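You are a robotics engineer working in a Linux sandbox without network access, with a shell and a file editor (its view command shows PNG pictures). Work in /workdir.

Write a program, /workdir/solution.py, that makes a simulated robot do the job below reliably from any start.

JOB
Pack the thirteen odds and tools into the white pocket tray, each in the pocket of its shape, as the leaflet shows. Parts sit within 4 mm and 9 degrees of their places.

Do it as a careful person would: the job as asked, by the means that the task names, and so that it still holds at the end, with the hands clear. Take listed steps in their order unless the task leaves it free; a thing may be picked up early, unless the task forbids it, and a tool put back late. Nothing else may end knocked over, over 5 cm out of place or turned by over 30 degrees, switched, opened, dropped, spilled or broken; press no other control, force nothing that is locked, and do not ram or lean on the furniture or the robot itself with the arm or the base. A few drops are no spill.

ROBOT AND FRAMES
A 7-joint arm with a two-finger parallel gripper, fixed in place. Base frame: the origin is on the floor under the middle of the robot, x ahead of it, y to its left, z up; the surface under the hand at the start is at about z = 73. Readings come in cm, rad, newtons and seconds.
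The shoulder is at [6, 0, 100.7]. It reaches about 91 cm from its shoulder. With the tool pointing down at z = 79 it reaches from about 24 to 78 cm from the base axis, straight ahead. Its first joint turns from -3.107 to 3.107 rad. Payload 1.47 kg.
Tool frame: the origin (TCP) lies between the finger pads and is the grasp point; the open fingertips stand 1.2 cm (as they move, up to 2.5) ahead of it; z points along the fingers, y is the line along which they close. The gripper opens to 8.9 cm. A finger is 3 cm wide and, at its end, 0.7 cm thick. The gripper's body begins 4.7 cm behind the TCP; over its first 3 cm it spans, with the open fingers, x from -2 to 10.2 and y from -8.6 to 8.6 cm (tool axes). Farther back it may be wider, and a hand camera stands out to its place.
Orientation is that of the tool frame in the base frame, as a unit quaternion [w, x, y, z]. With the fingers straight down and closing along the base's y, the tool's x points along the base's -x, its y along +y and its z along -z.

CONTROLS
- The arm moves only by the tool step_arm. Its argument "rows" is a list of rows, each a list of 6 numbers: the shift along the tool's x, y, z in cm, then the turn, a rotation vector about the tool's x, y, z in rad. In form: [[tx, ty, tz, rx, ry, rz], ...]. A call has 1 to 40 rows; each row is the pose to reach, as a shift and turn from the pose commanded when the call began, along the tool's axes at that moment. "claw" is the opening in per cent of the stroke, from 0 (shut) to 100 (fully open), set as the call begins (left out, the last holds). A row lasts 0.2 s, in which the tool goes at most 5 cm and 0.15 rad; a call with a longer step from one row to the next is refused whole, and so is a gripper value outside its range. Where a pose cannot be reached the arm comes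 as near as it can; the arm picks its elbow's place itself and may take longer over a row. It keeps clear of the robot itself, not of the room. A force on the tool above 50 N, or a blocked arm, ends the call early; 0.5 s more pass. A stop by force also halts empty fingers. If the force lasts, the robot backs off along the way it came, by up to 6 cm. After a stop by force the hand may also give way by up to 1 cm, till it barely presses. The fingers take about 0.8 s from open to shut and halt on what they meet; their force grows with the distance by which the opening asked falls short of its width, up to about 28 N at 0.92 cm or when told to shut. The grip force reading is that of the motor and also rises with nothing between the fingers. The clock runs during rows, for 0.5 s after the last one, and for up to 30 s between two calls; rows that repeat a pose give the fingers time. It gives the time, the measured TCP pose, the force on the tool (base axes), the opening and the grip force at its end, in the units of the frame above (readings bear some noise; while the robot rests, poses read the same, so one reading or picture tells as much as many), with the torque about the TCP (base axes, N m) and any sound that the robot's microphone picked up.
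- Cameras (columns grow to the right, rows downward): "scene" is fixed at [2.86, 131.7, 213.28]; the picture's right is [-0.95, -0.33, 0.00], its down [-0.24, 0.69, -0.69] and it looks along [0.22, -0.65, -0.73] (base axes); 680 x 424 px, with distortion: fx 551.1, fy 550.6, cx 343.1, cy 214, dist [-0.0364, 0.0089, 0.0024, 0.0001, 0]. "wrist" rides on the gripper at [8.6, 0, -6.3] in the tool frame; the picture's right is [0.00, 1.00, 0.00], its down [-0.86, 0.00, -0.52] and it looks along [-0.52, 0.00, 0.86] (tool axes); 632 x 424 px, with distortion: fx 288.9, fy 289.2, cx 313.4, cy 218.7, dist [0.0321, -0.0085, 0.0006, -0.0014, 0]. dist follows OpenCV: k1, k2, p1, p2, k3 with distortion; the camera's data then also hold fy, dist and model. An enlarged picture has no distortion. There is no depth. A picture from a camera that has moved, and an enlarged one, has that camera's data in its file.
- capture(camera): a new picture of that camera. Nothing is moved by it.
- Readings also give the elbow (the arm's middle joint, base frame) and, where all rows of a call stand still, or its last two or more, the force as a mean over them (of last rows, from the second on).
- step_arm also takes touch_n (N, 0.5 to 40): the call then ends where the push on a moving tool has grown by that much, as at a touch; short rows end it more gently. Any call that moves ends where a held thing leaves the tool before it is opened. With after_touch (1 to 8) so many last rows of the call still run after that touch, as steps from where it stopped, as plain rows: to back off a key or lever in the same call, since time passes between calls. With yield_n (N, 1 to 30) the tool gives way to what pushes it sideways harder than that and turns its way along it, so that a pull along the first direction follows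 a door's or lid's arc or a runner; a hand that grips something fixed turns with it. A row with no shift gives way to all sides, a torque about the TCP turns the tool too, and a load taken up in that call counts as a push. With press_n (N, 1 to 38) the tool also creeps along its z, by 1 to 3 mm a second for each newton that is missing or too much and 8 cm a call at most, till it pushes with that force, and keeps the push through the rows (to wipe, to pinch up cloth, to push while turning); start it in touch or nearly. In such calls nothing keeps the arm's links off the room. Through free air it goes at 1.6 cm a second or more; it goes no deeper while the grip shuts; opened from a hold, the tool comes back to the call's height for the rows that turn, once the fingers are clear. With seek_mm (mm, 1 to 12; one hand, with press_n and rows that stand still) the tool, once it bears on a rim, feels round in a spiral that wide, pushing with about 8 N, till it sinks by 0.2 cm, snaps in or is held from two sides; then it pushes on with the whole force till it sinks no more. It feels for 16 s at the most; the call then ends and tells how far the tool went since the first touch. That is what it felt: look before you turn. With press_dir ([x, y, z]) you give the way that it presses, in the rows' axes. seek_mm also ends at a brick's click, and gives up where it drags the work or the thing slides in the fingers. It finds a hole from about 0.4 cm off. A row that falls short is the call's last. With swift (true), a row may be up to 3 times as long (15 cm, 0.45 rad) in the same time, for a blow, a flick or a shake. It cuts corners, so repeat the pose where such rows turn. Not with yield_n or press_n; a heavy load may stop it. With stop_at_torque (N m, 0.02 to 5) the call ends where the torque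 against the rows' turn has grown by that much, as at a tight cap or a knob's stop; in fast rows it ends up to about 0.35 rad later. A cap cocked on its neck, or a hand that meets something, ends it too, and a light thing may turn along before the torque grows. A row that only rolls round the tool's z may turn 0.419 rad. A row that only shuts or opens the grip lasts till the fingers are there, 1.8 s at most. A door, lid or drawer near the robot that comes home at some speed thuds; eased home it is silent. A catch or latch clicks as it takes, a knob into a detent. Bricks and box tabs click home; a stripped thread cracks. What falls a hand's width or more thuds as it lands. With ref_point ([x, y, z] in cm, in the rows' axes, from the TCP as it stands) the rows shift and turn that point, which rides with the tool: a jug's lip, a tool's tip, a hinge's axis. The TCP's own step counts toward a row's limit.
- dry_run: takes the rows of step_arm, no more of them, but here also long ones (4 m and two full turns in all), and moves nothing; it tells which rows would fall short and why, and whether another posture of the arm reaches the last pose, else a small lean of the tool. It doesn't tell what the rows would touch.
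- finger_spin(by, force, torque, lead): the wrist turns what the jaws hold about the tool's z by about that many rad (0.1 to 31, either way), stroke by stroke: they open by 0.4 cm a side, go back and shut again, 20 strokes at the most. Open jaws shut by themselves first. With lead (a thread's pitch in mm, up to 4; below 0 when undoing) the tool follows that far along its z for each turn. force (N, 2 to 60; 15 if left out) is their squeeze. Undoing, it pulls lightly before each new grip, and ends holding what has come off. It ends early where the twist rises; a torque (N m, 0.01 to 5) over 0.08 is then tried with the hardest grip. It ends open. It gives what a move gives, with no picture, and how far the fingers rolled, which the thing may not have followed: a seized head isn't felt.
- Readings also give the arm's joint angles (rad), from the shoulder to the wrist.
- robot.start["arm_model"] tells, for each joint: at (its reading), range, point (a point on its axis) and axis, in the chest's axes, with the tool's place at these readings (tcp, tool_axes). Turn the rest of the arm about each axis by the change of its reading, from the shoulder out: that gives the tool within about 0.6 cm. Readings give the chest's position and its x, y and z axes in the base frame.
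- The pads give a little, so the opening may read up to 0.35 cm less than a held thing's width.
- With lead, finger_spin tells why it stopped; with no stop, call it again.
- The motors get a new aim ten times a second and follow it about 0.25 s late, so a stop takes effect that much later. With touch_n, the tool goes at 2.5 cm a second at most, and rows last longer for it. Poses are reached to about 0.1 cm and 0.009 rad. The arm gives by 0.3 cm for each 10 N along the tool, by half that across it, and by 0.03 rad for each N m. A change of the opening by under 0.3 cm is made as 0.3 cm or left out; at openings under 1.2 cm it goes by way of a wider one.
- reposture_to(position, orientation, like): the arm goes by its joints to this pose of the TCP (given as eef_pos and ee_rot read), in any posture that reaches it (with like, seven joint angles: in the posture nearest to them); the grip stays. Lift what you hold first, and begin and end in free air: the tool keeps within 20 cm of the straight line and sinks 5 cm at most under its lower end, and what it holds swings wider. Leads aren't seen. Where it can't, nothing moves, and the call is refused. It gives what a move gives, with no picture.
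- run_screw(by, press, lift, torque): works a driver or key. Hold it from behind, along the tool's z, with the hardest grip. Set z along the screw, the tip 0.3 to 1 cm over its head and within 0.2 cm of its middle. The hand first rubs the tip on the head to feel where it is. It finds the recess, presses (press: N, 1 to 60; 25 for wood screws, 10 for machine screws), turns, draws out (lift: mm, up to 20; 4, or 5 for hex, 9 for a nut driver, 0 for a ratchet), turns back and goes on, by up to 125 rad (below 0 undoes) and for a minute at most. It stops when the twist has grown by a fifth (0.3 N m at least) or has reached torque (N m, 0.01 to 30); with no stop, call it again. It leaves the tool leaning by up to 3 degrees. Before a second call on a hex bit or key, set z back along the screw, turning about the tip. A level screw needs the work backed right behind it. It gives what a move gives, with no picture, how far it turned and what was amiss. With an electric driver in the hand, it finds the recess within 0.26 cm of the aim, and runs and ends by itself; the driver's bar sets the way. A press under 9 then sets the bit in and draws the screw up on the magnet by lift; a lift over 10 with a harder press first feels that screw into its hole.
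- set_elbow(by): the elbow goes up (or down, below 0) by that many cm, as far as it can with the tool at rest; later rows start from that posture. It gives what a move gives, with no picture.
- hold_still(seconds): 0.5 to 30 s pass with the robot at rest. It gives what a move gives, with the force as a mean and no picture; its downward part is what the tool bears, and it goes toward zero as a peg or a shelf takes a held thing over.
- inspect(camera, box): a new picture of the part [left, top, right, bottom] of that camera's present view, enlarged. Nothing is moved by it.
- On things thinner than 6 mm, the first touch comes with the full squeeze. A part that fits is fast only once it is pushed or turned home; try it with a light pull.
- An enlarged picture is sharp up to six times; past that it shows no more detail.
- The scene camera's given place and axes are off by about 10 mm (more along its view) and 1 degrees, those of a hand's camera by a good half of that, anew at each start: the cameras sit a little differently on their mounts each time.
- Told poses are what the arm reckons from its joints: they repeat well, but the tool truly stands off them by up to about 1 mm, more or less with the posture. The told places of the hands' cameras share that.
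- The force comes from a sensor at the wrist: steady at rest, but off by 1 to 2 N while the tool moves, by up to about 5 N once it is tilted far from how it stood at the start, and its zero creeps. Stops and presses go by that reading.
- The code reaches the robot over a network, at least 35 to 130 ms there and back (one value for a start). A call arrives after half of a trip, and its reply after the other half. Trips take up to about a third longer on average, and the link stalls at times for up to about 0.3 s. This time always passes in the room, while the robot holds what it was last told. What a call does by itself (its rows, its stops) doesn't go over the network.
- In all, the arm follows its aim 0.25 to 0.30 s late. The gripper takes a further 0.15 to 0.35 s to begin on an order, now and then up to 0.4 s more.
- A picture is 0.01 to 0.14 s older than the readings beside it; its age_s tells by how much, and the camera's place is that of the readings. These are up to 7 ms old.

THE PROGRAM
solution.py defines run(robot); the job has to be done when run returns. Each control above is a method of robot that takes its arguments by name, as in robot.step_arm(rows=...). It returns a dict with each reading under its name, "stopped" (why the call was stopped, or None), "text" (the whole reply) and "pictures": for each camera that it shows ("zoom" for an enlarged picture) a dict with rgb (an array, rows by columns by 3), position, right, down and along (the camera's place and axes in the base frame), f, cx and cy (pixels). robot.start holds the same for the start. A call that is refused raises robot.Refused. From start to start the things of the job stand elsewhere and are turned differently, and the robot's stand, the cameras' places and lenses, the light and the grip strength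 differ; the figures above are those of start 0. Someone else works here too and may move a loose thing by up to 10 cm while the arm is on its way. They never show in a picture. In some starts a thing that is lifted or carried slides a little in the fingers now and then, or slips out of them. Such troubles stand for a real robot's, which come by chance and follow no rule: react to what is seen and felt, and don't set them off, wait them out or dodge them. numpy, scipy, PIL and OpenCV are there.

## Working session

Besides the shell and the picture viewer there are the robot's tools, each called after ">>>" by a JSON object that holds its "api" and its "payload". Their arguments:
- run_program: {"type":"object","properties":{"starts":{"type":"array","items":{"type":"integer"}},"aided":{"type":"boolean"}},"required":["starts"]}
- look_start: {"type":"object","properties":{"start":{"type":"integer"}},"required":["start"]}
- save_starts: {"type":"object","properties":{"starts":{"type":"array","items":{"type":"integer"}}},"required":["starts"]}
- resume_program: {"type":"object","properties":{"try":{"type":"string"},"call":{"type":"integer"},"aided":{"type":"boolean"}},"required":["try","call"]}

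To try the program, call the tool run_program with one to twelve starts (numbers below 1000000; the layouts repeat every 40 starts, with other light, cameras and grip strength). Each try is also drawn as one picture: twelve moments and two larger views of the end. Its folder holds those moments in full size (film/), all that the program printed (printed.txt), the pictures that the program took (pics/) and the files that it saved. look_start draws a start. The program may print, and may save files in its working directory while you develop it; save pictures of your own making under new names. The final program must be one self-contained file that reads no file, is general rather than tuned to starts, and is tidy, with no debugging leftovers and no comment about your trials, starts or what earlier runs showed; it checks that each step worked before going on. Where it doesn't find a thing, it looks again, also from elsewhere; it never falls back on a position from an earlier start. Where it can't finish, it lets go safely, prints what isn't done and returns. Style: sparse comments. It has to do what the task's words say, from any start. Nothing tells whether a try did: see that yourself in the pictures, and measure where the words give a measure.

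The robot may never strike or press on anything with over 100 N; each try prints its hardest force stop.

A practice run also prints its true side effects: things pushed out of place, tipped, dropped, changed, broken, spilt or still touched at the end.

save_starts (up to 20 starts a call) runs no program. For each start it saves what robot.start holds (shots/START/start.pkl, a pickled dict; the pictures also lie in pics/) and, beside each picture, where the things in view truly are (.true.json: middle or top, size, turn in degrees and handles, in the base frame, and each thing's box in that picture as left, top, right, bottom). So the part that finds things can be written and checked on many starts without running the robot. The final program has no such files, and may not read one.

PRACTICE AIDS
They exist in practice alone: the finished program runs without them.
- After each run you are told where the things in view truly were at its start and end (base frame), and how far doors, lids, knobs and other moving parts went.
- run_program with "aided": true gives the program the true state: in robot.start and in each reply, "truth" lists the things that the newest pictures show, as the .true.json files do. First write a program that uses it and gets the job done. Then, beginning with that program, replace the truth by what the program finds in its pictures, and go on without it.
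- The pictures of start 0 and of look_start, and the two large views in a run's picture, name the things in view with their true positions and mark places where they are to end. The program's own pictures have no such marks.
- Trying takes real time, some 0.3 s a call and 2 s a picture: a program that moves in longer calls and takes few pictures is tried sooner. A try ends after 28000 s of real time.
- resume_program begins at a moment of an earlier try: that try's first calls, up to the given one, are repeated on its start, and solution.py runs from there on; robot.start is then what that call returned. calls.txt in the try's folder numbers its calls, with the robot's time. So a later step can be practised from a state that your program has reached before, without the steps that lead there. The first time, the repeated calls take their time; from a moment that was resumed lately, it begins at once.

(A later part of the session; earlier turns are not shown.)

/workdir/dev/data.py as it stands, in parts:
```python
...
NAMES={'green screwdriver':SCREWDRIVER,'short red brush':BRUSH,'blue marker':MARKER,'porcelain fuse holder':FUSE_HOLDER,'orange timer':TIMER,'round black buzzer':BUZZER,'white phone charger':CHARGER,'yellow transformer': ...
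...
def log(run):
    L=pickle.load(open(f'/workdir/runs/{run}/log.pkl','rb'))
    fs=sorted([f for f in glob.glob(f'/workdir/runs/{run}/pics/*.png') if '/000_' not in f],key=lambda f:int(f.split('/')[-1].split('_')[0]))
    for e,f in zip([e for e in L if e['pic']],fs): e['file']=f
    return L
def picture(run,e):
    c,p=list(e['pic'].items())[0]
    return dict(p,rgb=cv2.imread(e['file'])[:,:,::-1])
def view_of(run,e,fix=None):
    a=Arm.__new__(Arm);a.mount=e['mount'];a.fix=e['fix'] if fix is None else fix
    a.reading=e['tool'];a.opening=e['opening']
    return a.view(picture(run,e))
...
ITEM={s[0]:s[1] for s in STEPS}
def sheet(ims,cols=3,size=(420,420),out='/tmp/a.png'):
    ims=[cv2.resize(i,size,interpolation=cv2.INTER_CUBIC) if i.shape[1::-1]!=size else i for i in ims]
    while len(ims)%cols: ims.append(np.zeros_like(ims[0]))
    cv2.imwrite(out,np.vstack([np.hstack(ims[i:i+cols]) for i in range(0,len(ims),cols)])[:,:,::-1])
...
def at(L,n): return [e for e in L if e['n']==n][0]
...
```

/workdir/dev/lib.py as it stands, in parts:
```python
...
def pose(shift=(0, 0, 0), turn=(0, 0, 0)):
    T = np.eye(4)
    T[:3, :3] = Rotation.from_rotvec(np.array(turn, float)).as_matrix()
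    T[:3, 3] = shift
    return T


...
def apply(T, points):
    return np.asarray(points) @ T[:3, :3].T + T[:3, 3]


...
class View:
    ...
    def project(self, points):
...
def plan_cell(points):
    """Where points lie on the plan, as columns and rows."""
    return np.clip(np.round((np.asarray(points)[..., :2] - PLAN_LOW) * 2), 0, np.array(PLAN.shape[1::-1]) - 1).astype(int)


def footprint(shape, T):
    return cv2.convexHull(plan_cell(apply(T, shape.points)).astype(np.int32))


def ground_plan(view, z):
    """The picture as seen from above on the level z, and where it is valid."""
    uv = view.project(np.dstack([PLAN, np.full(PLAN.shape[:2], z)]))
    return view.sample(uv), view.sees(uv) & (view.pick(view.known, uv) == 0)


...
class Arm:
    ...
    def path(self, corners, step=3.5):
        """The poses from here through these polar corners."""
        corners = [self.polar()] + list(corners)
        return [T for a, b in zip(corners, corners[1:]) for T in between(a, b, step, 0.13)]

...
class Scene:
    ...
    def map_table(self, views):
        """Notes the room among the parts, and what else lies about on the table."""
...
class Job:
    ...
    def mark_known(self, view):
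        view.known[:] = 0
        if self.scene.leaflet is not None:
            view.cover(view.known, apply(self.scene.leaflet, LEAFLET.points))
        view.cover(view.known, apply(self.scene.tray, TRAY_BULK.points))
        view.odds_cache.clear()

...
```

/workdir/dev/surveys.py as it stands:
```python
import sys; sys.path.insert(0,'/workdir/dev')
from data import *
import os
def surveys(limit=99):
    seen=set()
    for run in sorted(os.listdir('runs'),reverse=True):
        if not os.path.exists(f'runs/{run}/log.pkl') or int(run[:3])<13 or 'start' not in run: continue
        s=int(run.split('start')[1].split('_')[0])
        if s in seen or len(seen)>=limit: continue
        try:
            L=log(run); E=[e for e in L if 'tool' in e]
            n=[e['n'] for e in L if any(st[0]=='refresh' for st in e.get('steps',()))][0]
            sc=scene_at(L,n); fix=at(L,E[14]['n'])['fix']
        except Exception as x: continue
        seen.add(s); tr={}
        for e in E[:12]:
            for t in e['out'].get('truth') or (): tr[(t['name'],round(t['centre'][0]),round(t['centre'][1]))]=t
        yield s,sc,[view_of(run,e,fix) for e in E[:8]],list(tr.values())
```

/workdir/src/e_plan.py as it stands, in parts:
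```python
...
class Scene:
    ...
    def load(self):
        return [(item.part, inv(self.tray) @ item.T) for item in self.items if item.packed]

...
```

```bash
cd /workdir && ls runs/041_start107/film | head -20; sed -n 535,546p runs/041_start107/calls.txt; python - <<'EOF'
import sys; sys.path.insert(0,'dev')
from data import *
L=log('041_start107')
print(at(L,539)['out']['text'][:900])
ims=[picture('041_start107',at(L,n))['rgb'] for n in (531,537,545,548)]
sheet([np.ascontiguousarray(i) for i in ims],2,(632,424))
EOF
```

```text
00_0s.png
01_79s.png
02_131s.png
03_238s.png
04_375s.png
05_577s.png
06_838s.png
07_1035s.png
08_1279s.png
09_1660s.png
10_2043s.png
11_2494s.png
535 711.0 s step_arm
536 713.0 s step_arm
537 713.1 s capture
538 713.2 s dry_run
539 714.8 s step_arm
540 716.9 s step_arm
541 719.1 s step_arm
542 720.0 s set_elbow
543 720.0 s dry_run
544 723.5 s step_arm
545 723.5 s capture
546 727.1 s dry_run
clock: 714.8
eef_pos: [18.71, 40.16, 83.15]
ee_rot: [0.002, 0.639, 0.769, -0.002]
force: [-1.0, 0.2, 0.7]
wrist_torque: [-0.04, -0.15, -0.02]
opening: 0.99
grip_force: 1.9
joint angles: [0.555, 0.084, 0.71, 2.398, -0.089, 0.689, -0.424]
elbow: [9.61, 6.32, 129.59]
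joints allow a turn about the tool's z of: [3.491, -3.316]
chest position: [0.0, -0.0, 100.7]
chest axes: [[1.0, 0.0, 0.0001], [0.0, 1.0, 0.0001], [-0.0001, -0.0001, 1.0]]
heard: crash
stopped in row 5: the held thing left the tool; the commanded pose is now the measured one
```

View /tmp/a.png

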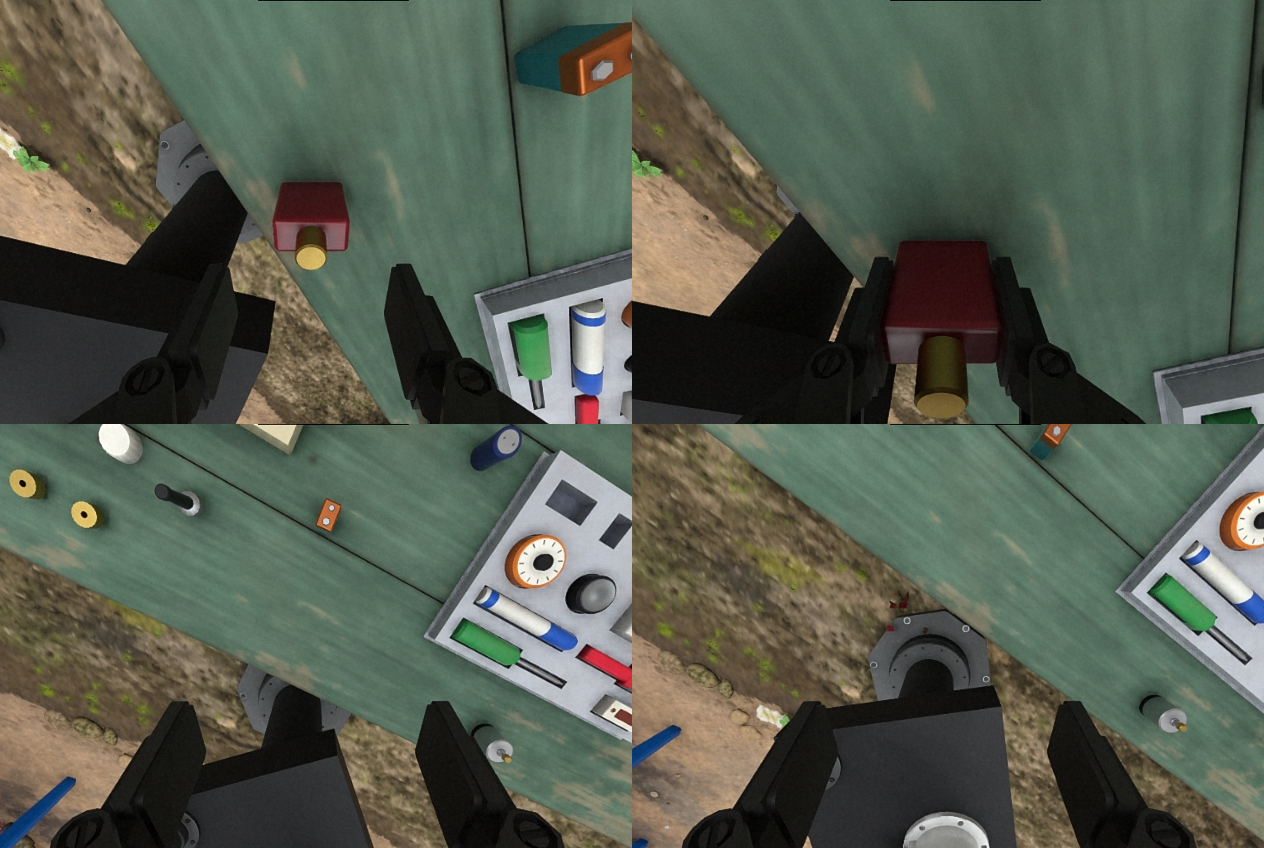

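```bash
cd /workdir && sed -n 148,262p src/e_plan.py; cat > dev/t_slips.py <<'EOF'
import os
from data import *
for run in sorted(os.listdir('runs')):
    if not os.path.exists(f'runs/{run}/log.pkl') or int(run[:3])<13 or run=='038_start143': continue
    L=pickle.load(open(f'runs/{run}/log.pkl','rb'))
    take=None
    for i,e in enumerate(L):
        for s in e.get('steps',()):
            if s[0]=='take' and s[3]['held']: take=(e,s,[x for x in L[:i] if 'eef_pos' in x['out']][-1]['out'])
        o=e['out']
        if 'left the tool' in (o.get('stopped') or '') and take and not any(t[0]=='DROP' for x in L[i-1:i+2] for t in x.get('trace',())):
            name=take[1][3]['held'][0]; P=ITEM[name]; p0=np.array(take[2]['eef_pos']); p=np.array(o['eef_pos'])
            ts=[t for x in L[i+1:i+8] for t in x['out'].get('truth') or () if NAMES.get(t['name']) is P]
            t=min(ts[-2:],key=lambda t:np.linalg.norm(t['centre']-p)) if ts else None
            print(run,e['n'],name,'dt %.1f'%(o['clock']-take[2]['clock']),'up %.1f'%(p-p0)[2],'along %.1f'%np.linalg.norm((p-p0)[:2]),t and ('rolled %.1f tilt %d'%(np.linalg.norm((t['centre']-p)[:2]),t['tilt'])))
EOF
python dev/t_slips.py
```

```text
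        self.items = [Item(*step) for step in STEPS]
        self.tray = self.leaflet = self.aerial = None
        self.clutter = self.room = np.zeros(PLAN.shape[:2], np.uint8)

    @property
    def table(self):
        return self.tray[2, 3]

    def move_tray(self, T):
        for item in self.items:
            if item.packed:
                item.T = T @ inv(self.tray) @ item.T
        self.tray = T

    def load(self):
        return [(item.part, inv(self.tray) @ item.T) for item in self.items if item.packed]

    def target(self, move):
        return self.tray @ move.target if move.home else move.target

    def seat(self, item):
        return min((self.tray @ seat for seat in item.seats()), key=lambda T: angle_between(T, item.T))

    def is_home(self, item):
        part, T, seat = item.part, item.T, self.seat(item)
        off = apply(T, part.middle) - apply(seat, part.middle)
        lift = off[2] + np.abs(T[2, :2]) @ part.high[:2]
        return np.hypot(*off[:2]) < 0.35 and lift < 0.65 * part.depth and angle_between(T, seat) < 0.2

    def map_table(self, views):
        """Notes the room among the parts, and what else lies about on the table."""
        self.clutter, self.room = find_clutter(views, self.tray), np.zeros(PLAN.shape[:2], np.uint8)
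        outlines = [footprint(shape, T) for shape, T in self.things() if isinstance(shape, Part)]
        outlines.append(footprint(TRAY_BULK, self.tray))
        cv2.fillConvexPoly(self.room, cv2.convexHull(np.vstack(outlines)), 1)
        for outline in outlines:
            cv2.fillConvexPoly(self.clutter, outline, 0)
            cv2.polylines(self.clutter, [outline], True, 0, 11)
        self.clutter = cv2.dilate(self.clutter, np.ones((5, 5), np.uint8))

    def things(self, but=None):
        things = [(item.part, item.T) for item in self.items if item is not but]
        things += [(LEAFLET, self.leaflet), (AERIAL_BULK, self.aerial)]
        return [(shape, T) for shape, T in things if T is not None]

    def over_tray(self, point, margin=0.0):
        return (np.abs(apply(inv(self.tray), point)[:2]) < np.array([15, 10.5]) + margin).all()

    def near_tray(self, item):
        """Whether the part may be resting on the tray."""
        return TRAY_BULK.distance(apply(inv(self.tray) @ item.T, item.part.points) * (1, 1, 0)).min() < 0.1

    def clearance(self, points, but=None, table=True):
        """The least distance, up to 3, from these points to anything; they may come near the table and the tray's top."""
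        local = apply(inv(self.tray), points)
        over, beside = local[:, 2] - TRAY_TOP, (np.abs(local[:, :2]) - TRAY_BULK.high[:2]).max(1)
        least = min(3.0, local[:, 2].min() + 0.8 if table else 3.0, np.maximum(beside, over + 0.8 * (over > 0.03)).min())
        for shape, T in self.things(but):
            local = apply(inv(T), points)
            local = local[((local > shape.low - 3) & (local < shape.high + 3)).all(1)]
            if len(local):
                least = min(least, shape.distance(local).min() - 0.5 * (not isinstance(shape, Part)))
        return least

    def headroom(self, tool, width, home):
        """How far above this pose the tool must stay for the fingertips to keep off the tray or the table."""
        tips = apply(tool, hand_points(round(width, 1)))[:, 2].min()
        return max(-0.1, self.table + TRAY_TOP * home + 0.1 - tips)

    def room_cost(self, tool, opening, but=None):
        wrist = np.vstack([ring(5, -3, 8), -6 * UP])
        points = np.vstack([apply(tool, hand_points(round(opening, 1))), *(wrist + joint for joint in strain(tool)[2])])
        gap = self.clearance(points, but)
        return np.inf if gap < 0.2 else 3 * max(0, 0.9 - gap) + 1.5 * self.cluttered(points)

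    def cluttered(self, points):
        column, row = plan_cell(points[points[:, 2] < self.table + 7.7]).T
        return self.clutter[row, column].any()

    def free_spots(self, item):
        """Places near the arm where the part can be set down on the bare table."""
        radius = np.linalg.norm(PLAN - SHOULDER[:2], axis=2)
        taken = np.uint8((self.clutter > 0) | (self.room == 0))
        for shape, T in self.things(item) + [(TRAY_BULK, self.tray)]:
            cv2.fillConvexPoly(taken, footprint(shape, T), 1)
        free = cv2.distanceTransform(1 - taken, cv2.DIST_L2, 5) / 2
        worth = (np.minimum(free, item.part.radius + 6) - 0.03 * np.linalg.norm(PLAN - item.T[:2, 3], axis=2)
                 - 0.4 * np.maximum(0, np.abs(radius - 47) - 12) - 99 * (free < 3.5))
        spots = []
        for _ in range(5):
            spots.append(PLAN[np.unravel_index(worth.argmax(), worth.shape)])
            worth[np.linalg.norm(PLAN - spots[-1], axis=2) < 7] = -999
        return [np.r_[spot, self.table] for spot in spots]

    def moves_home(self, item, present):
        seats = [(0.0, self.tray @ seat) for seat in item.seats() if item.T[2, 2] > 0.7 and not item.roll]
        return self.moves(item, item.T, seats, True, present)

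    def moves_aside(self, item, present):
        """Moves to the table that leave the part better placed: upright, or else a step nearer to that."""
        part, up = item.part, item.T[2, :3]
        spots = list(enumerate(self.free_spots(item)))
        ahead = heading((self.tray @ item.seat)[:3, 0])
        standing, headlong = ([(0.4 * k + 0.6 * abs(yaw), part.resting(turn_of(pose(turn=(0, 0, ahead + yaw)) @ T), spot))
                               for k, spot in spots for yaw in np.arange(-5, 7) * PI / 6]
                              for T in (np.eye(4), pose(turn=(PI, 0, 0))))
        sides = [unit(up * (1, 1, 0))] if part.kind == "drum" and abs(up[2]) < 0.9 else ring(1, 0, 4)
        lying = [(0.4 * k, part.resting(turn_of(pose(turn=UP * (heading(spot - SHOULDER) + yaw))
                                                @ inv(frame(-UP, np.cross(UP, side), side, 0))), spot))
                 for k, spot in spots for yaw in (-1.57, -1.05, 1.05, 1.57) for side in sides
                 if up[2] < 0.7 and part.turns != 1]
        useful = {}
        for tight in (False, True):
            yield from self.moves(item, item.T, standing[::1 + 2 * tight], False, present, tight)
            for move in self.moves(item, item.T, lying, False, present, tight):
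014_start0 174 buzzer dt 4.7 up 4.1 along 39.0 rolled 6.0 tilt 0
014_start23 215 transformer dt 3.1 up 4.2 along 10.0 rolled 8.1 tilt 90
014_start23 475 transformer dt 2.4 up 4.3 along 0.7 rolled 1.8 tilt 90
014_start23 633 second capacitor dt 2.3 up 6.0 along 3.6 rolled 5.0 tilt 90
014_start7 355 second capacitor dt 3.8 up 8.6 along 19.8 rolled 3.5 tilt 90
017_start9 781 second capacitor dt 4.4 up 4.6 along 0.8 rolled 6.2 tilt 90
023_start19 494 marker dt 1.7 up 4.2 along 3.2 rolled 3.0 tilt 4
023_start19 560 timer dt 1.7 up 4.1 along 3.6 None
023_start31 796 first capacitor dt 1.6 up 4.3 along 0.3 rolled 3.1 tilt 90
023_start36 110 brush dt 1.7 up 5.9 along 2.6 None
024_start19 290 battery dt 3.1 up 11.0 along 1.3 rolled 4.4 tilt 90
024_start29 140 timer dt 2.8 up 4.1 along 7.2 rolled 7.2 tilt 0
026_start44 87 marker dt 7.0 up 4.2 along 17.7 rolled 2.1 tilt 94
026_start44 237 charger dt 1.8 up 5.9 along 1.8 rolled 4.9 tilt 0
028_start91 194 buzzer dt 1.8 up 4.2 along 7.3 rolled 8.7 tilt 0
031_start91 163 charger dt 1.6 up 5.9 along 3.4 rolled 6.7 tilt 90
032_start62 303 battery dt 2.7 up 11.0 along 0.1 rolled 4.7 tilt 90
032_start64 63 brush dt 2.7 up 4.0 along 10.5 rolled 5.5 tilt 0
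032_start64 129 fuse holder dt 2.8 up 6.0 along 4.2 rolled 3.8 tilt 0
032_start64 364 second capacitor dt 3.4 up 4.3 along 19.0 rolled 4.5 tilt 0
032_start65 309 first capacitor dt 3.5 up 6.1 along 16.6 rolled 9.4 tilt 90
033_start107 277 battery dt 1.7 up 6.1 along 2.6 rolled 2.5 tilt 0
033_start118 216 transformer dt 1.6 up 6.2 along 1.7 rolled 1.9 tilt 0
038_start134 249 charger dt 1.5 up 6.0 along 0.1 rolled 4.8 tilt 0
038_start150 111 marker dt 2.4 up 6.0 along 12.7 rolled 13.8 tilt 79
039_start150 283 fuse holder dt 1.8 up 4.2 along 0.1 rolled 1.9 tilt 0
040_start150 279 transformer dt 1.7 up 4.2 along 2.2 rolled 3.3 tilt 90
040_start150 297 transformer dt 4.1 up 4.3 along 21.2 rolled 5.0 tilt 90
040_start64 351 charger dt 2.1 up 8.5 along 6.0 rolled 7.1 tilt 90
041_start107 161 timer dt 1.8 up 6.0 along 3.9 rolled 4.3 tilt 0
041_start107 539 bottle dt 1.8 up 6.1 along 4.5 rolled 950.8 tilt 168
041_start72 60 screwdriver dt 31.3 up -0.0 along 62.0 rolled 43.8 tilt 0
```

```bash
cd /workdir && awk '$1>=160' runs/041_start72/trace.txt | grep -i "holder\|ends\|drag\|no move\|DROP" | cut -c1-150 | head -60
```

```text
183 found fuse holder 0.68 [14.6 76.6 74.3] [-0.  0. -1.]
184 move fuse holder False 7.4 (0, 0) [ 1.44 75.91 75.99  0.82 -0.63  0.93] [ 1.06 62.2  77.79  0.54  0.02 -1.54]
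187 sight fuse holder (0.46, 0.61, 1.0, array([ 1.59, -1.75, -0.06]))
188 ends [(-1.0, 0.0), (-0.02, 0.05), (1.0, 0.02), (0.02, 0.09)] []
189 move fuse holder False 5.5 (0, 0) [ 1.44 75.15 76.02 -0.3  -0.4  -0.65] [ 1.09 62.18 76.1  -0.5   0.   -1.58]
192 sight fuse holder (0.45, 0.83, 1.0, array([ 3.07, -2.07,  1.31]))
193 ends [(-0.96, 0.24), (-0.23, 0.0), (0.96, 0.0), (0.23, 0.04)] [[-0.0, -0.0, 1.0]]
194 move fuse holder False 4.0 (0, 0) [ 1.4  72.78 75.89 -0.14 -0.2  -0.61] [ 1.09 62.18 75.85 -0.24  0.   -1.57]
197 sight fuse holder (0.28, 0.49, 0.96, array([-4.  ,  3.22, -0.08]))
210 found fuse holder 0.54 [51.9 32.5 78.1] [ 1. -0. -0.]
211 move fuse holder False 1.5 (0, 0) [ 0.62 56.23 78.72  0.04  0.    0.06] [ 1.09 62.18 76.49 -0.03  0.   -1.57]
217 sight fuse holder (0.42, 0.53, 1.0, array([  8.14, -16.52,  -4.04]))
218 move fuse holder True 3.5 (0, 0) [ 0.29 54.41 77.62 -0.13 -0.3   0.32] [ 0.47 46.71 77.73  0.01 -0.06  0.2 ]
221 sight fuse holder (0.37, 0.44, 0.92, array([-0.5 , -0.65, -1.02]))
222 ends [(0.93, 0.51), (0.34, 0.0), (-0.93, 0.39), (-0.34, 0.19)] []
223 move fuse holder True 9.1 (0, 0) [ 0.31 53.99 76.94 -0.75 -0.21 -1.29] [ 0.51 46.25 77.94 -0.77 -0.12 -1.41]
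226 sight fuse holder (0.31, 0.46, 1.0, array([0.02, 1.87, 2.79]))
260 found fuse holder 0.59 [51.1 32.7 78.3] [ 1.   0.1 -0. ]
261 move fuse holder False 7.2 (0, 0) [ 0.63 57.23 78.96 -0.16  0.53  0.07] [ 1.07 61.89 75.85  0.95 -0.41  1.17]
267 sight fuse holder (0.07, 0.1, 1.0, array([-0.42, -0.28,  0.36]))
289 found fuse holder 0.6 [50.3 30.2 78.3] [-1.   0.1 -0.2]
292 move fuse holder False 8.2 (0, 0) [ 0.6  51.77 79.08 -0.07 -0.79 -3.1 ] [ 0.32 67.88 75.94 -0.63 -0.76 -0.7 ]
298 sight fuse holder (0.28, 0.46, 1.0, array([16.89,  6.02, -0.61]))
317 found fuse holder 0.46 [45.7 37.5 78. ] [-1.   0.1 -0.1]
318 move fuse holder False 2.0 (0, 0) [ 0.76 54.66 78.72  0.08  0.09  0.8 ] [ 1.09 62.24 76.57  0.    0.1  -0.  ]
324 sight fuse holder (0.14, 0.22, 0.17, array([  5.44, -15.75,  -1.26]))
361 found fuse holder 0.5 [51.6 23.2 77.9] [-1.  0.  0.]
362 move fuse holder False 2.0 (0, 0) [ 0.47 51.18 78.63  0.   -0.01 -1.36] [ 1.09 62.15 76.57  0.   -0.04  0.  ]
368 sight fuse holder (0.16, 0.28, 1.0, array([ 6.66,  0.9 , -1.01]))
372 found fuse holder 0.51 [52.3 30.6 78.3] [-1.  -0.1 -0. ]
373 move fuse holder False 7.1 (0, 0) [ 0.58 53.64 79.41  0.03 -0.8   3.02] [ 1.1  62.06 76.11 -0.81 -0.07 -1.48]
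379 sight fuse holder (0.32, 0.45, 1.0, array([14.66,  5.87, -0.28]))
413 found fuse holder 0.61 [17.5 74.  74.3] [-0.  0. -1.]
414 move fuse holder False 7.3 (0, 0) [ 1.4  73.77 75.96  0.84 -0.59  0.96] [ 1.06 62.2  77.72  0.54  0.02 -1.54]
417 sight fuse holder (0.54, 0.68, 1.0, array([-0.17, -0.26, -0.06]))
418 ends [(-0.99, 0.01), (-0.03, 0.07), (0.99, 0.01), (0.03, 0.0)] []
419 move fuse holder False 5.1 (0, 0) [ 1.42 74.46 75.87 -0.15 -0.2  -0.63] [ 1.09 62.18 75.93 -0.25  0.   -1.57]
422 sight fuse holder (0.27, 0.5, 1.0, array([4.04, 0.44, 1.67]))
465 found fuse holder 0.42 [15.6 76.1 74.3] [ 0.  0. -1.]
466 move fuse holder False 7.5 (0, 0) [ 1.43 75.57 75.96  0.83 -0.61  0.94] [ 1.06 62.2  77.72  0.54  0.02 -1.54]
469 sight fuse holder (0.19, 0.28, 1.0, array([-0.01,  0.05, -0.  ]))
503 found fuse holder 0.61 [90.7 49.2 74.3] [ 0.  0. -1.]
503 no move fuse holder [90.7 49.2 75.5] [ 0.  0. -1.]
506 sight fuse holder (0.56, 0.69, 0.81, array([ 3.2 ,  2.67, -0.  ]))
506 no move fuse holder [93.9 51.9 75.5] [ 0.  0. -1.]
508 sight fuse holder (0.59, 0.73, 1.0, array([-0.64, -0.8 , -0.01]))
509 ends [(-0.46, 0.0), (0.01, 0.0), (0.46, 0.0), (-0.01, 0.03)] []
509 no move fuse holder [92.3 51.9 74.2] [0.   1.   0.01]
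513 no move fuse holder [92.3 51.9 74.2] [0.   1.   0.01]
516 sight fuse holder (0.55, 0.69, 1.0, array([-0.12, -0.57, -0.01]))
516 no move fuse holder [92.1 51.3 74.2] [0.   1.   0.01]
520 no move fuse holder [92.1 51.3 74.2] [0.   1.   0.01]
523 sight fuse holder (0.58, 0.72, 1.0, array([ 0.14,  0.3 , -0.01]))
523 no move fuse holder [92.3 51.6 74.2] [0.   1.   0.02]
607 DROP buzzer [49.9 31.4 80.1]
621 ends [(0.82, 0.51), (-0.82, 0.41)] []
665 DROP charger [14.3 40.2 83. ]
676 ends [(0.88, 0.45), (-0.88, 0.14)] []
822 DROP second capacitor [46.7 11.4 81.2]
853 ends [(0.88, 0.41), (-0.88, 0.08)] []
```

```bash
cd /workdir && awk '$1>=40 && $1<=185' runs/041_start72/trace.txt | grep -v "line up\|held 0\|in hand" | cut -c1-170 | head -60; python - <<'EOF'
import sys; sys.path.insert(0,'dev')
from data import *
run='041_start72'; L=log(run)
ns=[e['n'] for e in L if e['call']=='capture' and 145<=e['n']<=188]
print(ns)
for n in ns: print(n,[(t['centre'],t['yaw'],t['tilt']) for t in at(L,n)['out'].get('truth') or () if 'holder' in t['name']])
EOF
```

```text
44 lowered -0.02 False to seat 0.58 [0.01 0.  ]
50 seated screwdriver 0.78 [-0.13  0.08  0.01]
52 move brush True 13.2 (-0.7, 0) [ 0.34 79.85 76.47  0.49 -0.6   0.68] [ 0.51 50.51 78.   -0.77 -0.12 -1.41]
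55 sight brush (0.66, 0.67, 1.0, array([-0.13, -0.1 ,  0.03]))
57 sight brush (0.64, 0.65, 0.9, array([0.03, 0.01, 0.02]))
59 down True [0.02 0.05 0.04]
60 short stopped in row 1: the held thing left the tool; the commande [0.02 0.06 0.02] [-0. -0.  0.]
60 gripped 2.6 2.6
63 slipped brush
69 found brush 0.61 [49.6 25.3 76.4] [-0.1 -0.3  0.9]
70 move brush True 3.4 (0, 0) [ 0.49 51.54 78.83 -0.06  0.32 -1.38] [ 0.51 50.54 78.1  -0.11 -0.02 -1.4 ]
76 sight brush (0.6, 0.73, 1.0, array([ 0.19,  0.15, -0.56]))
77 move brush True 2.6 (0, 0) [ 0.5  50.75 78.5  -0.01  0.03 -1.37] [ 0.51 50.6  77.99 -0.02 -0.   -1.4 ]
83 sight brush (0.67, 0.71, 1.0, array([ 0.01, -0.05,  0.04]))
86 sight brush (0.65, 0.67, 1.0, array([-0.04,  0.  , -0.05]))
88 down True [0.04 0.02 0.  ]
89 gripped 2.6 2.6
96 lowered 0.05 False to seat 0.0 [ 0.09 -0.05]
102 seated brush 0.66 [0.02 0.05 0.04]
104 move marker True 4.9 (0, 0) [ 1.05 66.23 76.47  0.    0.    0.46] [ 0.83 50.46 77.71 -0.    0.    1.42]
107 sight marker (0.9, 0.91, 1.0, array([ 0.01, -0.03,  0.  ]))
109 sight marker (0.89, 0.93, 1.0, array([0.01, 0.01, 0.  ]))
111 down True [-0.03  0.06  0.01]
112 gripped 1.83 1.9
120 lowered 0.02 False to seat 0.16 [0.11 0.03]
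126 seated marker 0.9 [ 0.09 -0.01 -0.01]
128 move fuse holder True 4.4 (0, 0) [ 0.09 63.64 76.64 -0.   -0.    1.26] [ 0.47 46.61 77.64  0.   -0.    0.2 ]
131 sight fuse holder (0.92, 0.95, 1.0, array([-0.01,  0.  ,  0.05]))
133 sight fuse holder (0.89, 0.96, 1.0, array([ 0.  , -0.04,  0.  ]))
135 down True [ 0.02 -0.01  0.  ]
136 gripped 5.61 5.6
139 DROP fuse holder [57.8 16.1 80.4]
139 slipped fuse holder
148 found fuse holder 0.6 [58.9 14.9 74.3] [0. 0. 1.]
149 move fuse holder True 5.9 (0, 0) [ 0.27 55.09 77.06 -0.    0.   -0.96] [ 0.47 46.66 78.05 -0.   -0.   -1.36]
152 sight fuse holder (0.31, 0.51, 0.61, array([ 0.97, -1.97,  2.74]))
183 found fuse holder 0.68 [14.6 76.6 74.3] [-0.  0. -1.]
184 move fuse holder False 7.4 (0, 0) [ 1.44 75.91 75.99  0.82 -0.63  0.93] [ 1.06 62.2  77.79  0.54  0.02 -1.54]
[145, 148, 152, 156, 159, 162, 165, 168, 171, 174, 177, 180, 183, 187]
145 [([59.4, 14.8, 75.6], -34.0, 39)]
148 [([59.4, 14.8, 75.6], -34.0, 39)]
152 [([59.4, 14.8, 75.6], -34.0, 39)]
156 [([59.4, 14.8, 75.6], -34.0, 39)]
159 [([59.4, 14.8, 75.6], -34.0, 39)]
162 [([59.4, 14.8, 75.6], -34.0, 39)]
165 [([59.4, 14.8, 75.6], -34.0, 39)]
168 [([59.4, 14.8, 75.6], -34.0, 39)]
171 [([59.4, 14.8, 75.6], -34.0, 39)]
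174 [([59.4, 14.8, 75.6], -34.0, 39)]
177 [([59.4, 14.8, 75.6], -34.0, 39)]
180 [([59.4, 14.8, 75.6], -34.0, 39)]
183 [([59.4, 14.8, 75.6], -34.0, 39)]
187 [([59.4, 14.8, 75.6], -34.0, 39)]
```

```bash
cd /workdir && python - <<'EOF'
import sys; sys.path.insert(0,'dev')
from data import *
run='041_start72'; L=log(run)
ns=[e['n'] for e in L if 'tool' in e and 145<=e['n']<=188]; print(ns)
ims=[]
for n in (145,148,152,154,156,159):
    e=at(L,n)
    if 'tool' not in e: continue
    w=view_of(run,e); T=pose((59.4,14.8,74.4))
    uv=w.project(np.array([59.4,14.8,75.6])); h=7*w.f/np.linalg.norm(w.eye-(59.4,14.8,75.6)); k=200/h
    ims.append(cv2.warpAffine(w.rgb,np.array([[k,0,200-k*uv[0]],[0,k,200-k*uv[1]]]),(400,400),flags=cv2.INTER_CUBIC))
w=view_of(run,at(L,183));uv=w.project(np.array([14.6,76.6,74.3])); k=3
ims.append(cv2.warpAffine(w.rgb,np.array([[k,0,200-k*uv[0]],[0,k,200-k*uv[1]]]),(400,400),flags=cv2.INTER_CUBIC))
sheet(ims,3,(400,400))
EOF
```

```text
[145, 148, 152, 156, 159, 162, 165, 168, 171, 174, 177, 180, 183, 187, 188]
```

View /tmp/a.png

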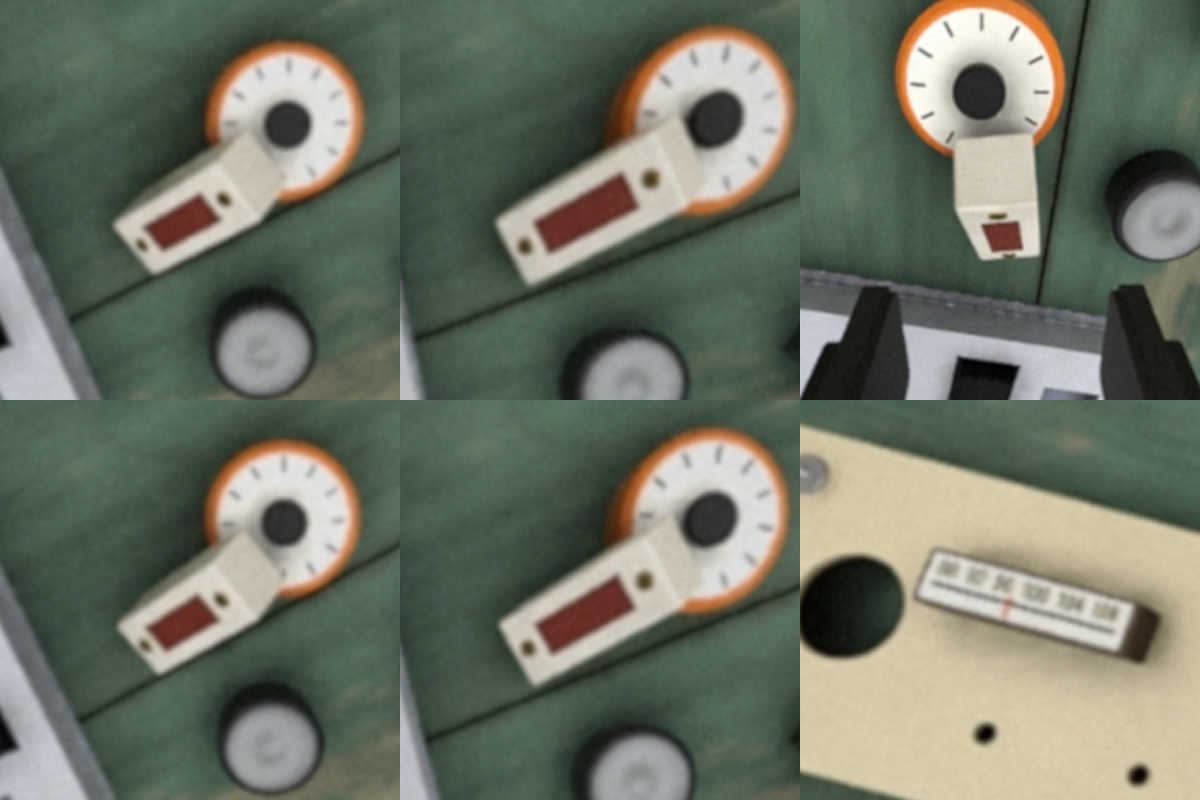

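```bash
cd /workdir && cat > dev/t_edge.py <<'EOF'
from surveys import *
ims=[];D=[];seen=set()
for s,sc,views,tr in surveys():
    if s%40 in seen or s in(143,91): continue
    seen.add(s%40)
    j=Job.__new__(Job); j.scene=sc
    for v in views: j.mark_known(v)
    sc.map_table(views)
    spare=cv2.distanceTransform(1-sc.clutter,cv2.DIST_L2,5)/2
    im=np.dstack([sc.clutter*140]*3).astype(np.uint8)
    acc=sum(ground_plan(v,sc.table)[0]*ground_plan(v,sc.table)[1][...,None] for v in views); cnt=sum(ground_plan(v,sc.table)[1] for v in views)
    im=(acc/np.maximum(cnt,1)[...,None]).astype(np.uint8); im[sc.clutter>0]=im[sc.clutter>0]//2+(100,0,0)
    d=[]
    for it in sc.items:
        if it.T is None: continue
        c=plan_cell(apply(it.T,it.part.middle)); d.append((round(float(spare[c[1],c[0]]),1),it.name))
        cv2.polylines(im,[footprint(it.part,it.T)],True,(255,255,0),1)
    D+=[x[0] for x in d]; print(s,sorted(d)[:4])
    cv2.putText(im,str(s),(4,16),0,0.55,(255,255,255),1); ims.append(im[:, :240].copy())
print(np.percentile(D,(5,10,25,50)),np.mean(np.array(D)<6),np.mean(np.array(D)<8))
sheet(ims[:15],5,(300,450))
EOF
python dev/t_edge.py
```

```text
72 [(3.5, 'motor'), (4.0, 'brush'), (4.6, 'charger'), (4.9, 'second capacitor')]
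64 [(3.2, 'screwdriver'), (4.0, 'battery'), (4.0, 'transformer'), (6.3, 'timer')]
107 [(3.2, 'first capacitor'), (3.7, 'bottle'), (3.9, 'motor'), (4.3, 'charger')]
103 [(3.2, 'second capacitor'), (3.5, 'battery'), (3.9, 'motor'), (4.2, 'buzzer')]
102 [(3.2, 'bottle'), (4.0, 'motor'), (4.0, 'screwdriver'), (4.0, 'second capacitor')]
100 [(3.2, 'second capacitor'), (4.2, 'timer'), (5.3, 'brush'), (5.3, 'screwdriver')]
74 [(2.8, 'bottle'), (3.5, 'second capacitor'), (4.0, 'charger'), (5.4, 'transformer')]
44 [(2.8, 'second capacitor'), (4.2, 'charger'), (4.2, 'first capacitor'), (4.6, 'fuse holder')]
150 [(4.0, 'marker'), (4.4, 'fuse holder'), (5.6, 'buzzer'), (5.9, 'charger')]
141 [(2.9, 'bottle'), (3.2, 'battery'), (4.2, 'fuse holder'), (4.6, 'screwdriver')]
134 [(3.5, 'brush'), (3.5, 'second capacitor'), (4.2, 'timer'), (4.9, 'motor')]
132 [(3.2, 'screwdriver'), (4.0, 'brush'), (8.1, 'fuse holder'), (9.5, 'marker')]
130 [(4.5, 'timer'), (5.0, 'charger'), (5.6, 'brush'), (8.1, 'marker')]
211 [(2.8, 'second capacitor'), (3.5, 'fuse holder'), (4.3, 'charger'), (4.8, 'first capacitor')]
65 [(4.1, 'buzzer'), (4.4, 'bottle'), (5.6, 'transformer'), (7.0, 'battery')]
118 [(3.6, 'transformer'), (3.9, 'fuse holder'), (4.6, 'charger'), (4.6, 'screwdriver')]
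121 [(3.5, 'bottle'), (4.3, 'brush'), (4.6, 'buzzer'), (7.0, 'screwdriver')]
117 [(2.7, 'battery'), (3.5, 'transformer'), (3.6, 'second capacitor'), (3.9, 'bottle')]
115 [(4.0, 'fuse holder'), (4.1, 'transformer'), (4.5, 'charger'), (6.0, 'motor')]
39 [(3.1, 'battery'), (3.2, 'second capacitor'), (3.5, 'bottle'), (4.2, 'brush')]
33 [(3.2, 'first capacitor'), (3.5, 'bottle'), (4.0, 'buzzer'), (5.3, 'second capacitor')]
29 [(3.5, 'second capacitor'), (4.2, 'bottle'), (4.2, 'transformer'), (4.4, 'marker')]
19 [(2.8, 'first capacitor'), (3.6, 'motor'), (5.5, 'transformer'), (6.0, 'battery')]
36 [(3.2, 'fuse holder'), (4.6, 'bottle'), (5.4, 'brush'), (5.6, 'charger')]
31 [(3.5, 'screwdriver'), (3.9, 'transformer'), (4.2, 'charger'), (4.2, 'timer')]
28 [(3.2, 'fuse holder'), (3.5, 'bottle'), (4.6, 'motor'), (4.7, 'second capacitor')]
2 [(3.0, 'first capacitor'), (3.3, 'motor'), (3.9, 'bottle'), (4.6, 'timer')]
16 [(4.0, 'brush'), (4.2, 'fuse holder'), (6.8, 'screwdriver'), (8.8, 'bottle')]
9 [(3.5, 'motor'), (4.1, 'bottle'), (4.6, 'timer'), (4.9, 'charger')]
17 [(3.1, 'second capacitor'), (3.2, 'first capacitor'), (3.5, 'buzzer'), (3.5, 'motor')]
3 [(2.9, 'battery'), (3.2, 'charger'), (3.5, 'motor'), (3.6, 'brush')]
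0 [(3.9, 'buzzer'), (4.5, 'bottle'), (5.0, 'motor'), (6.0, 'transformer')]
7 [(3.9, 'buzzer'), (4.2, 'second capacitor'), (4.6, 'timer'), (6.0, 'screwdriver')]
26 [(3.5, 'battery'), (3.8, 'transformer'), (4.1, 'fuse holder'), (4.3, 'charger')]
6 [(4.7, 'timer'), (6.7, 'second capacitor'), (7.0, 'fuse holder'), (8.4, 'screwdriver')]
5 [(2.9, 'battery'), (3.2, 'first capacitor'), (3.5, 'brush'), (3.5, 'motor')]
15 [(3.2, 'battery'), (3.5, 'buzzer'), (4.2, 'charger'), (4.6, 'timer')]
[3.2 3.5 4.6 8.5] 0.3465553235908142 0.47390396659707723
```

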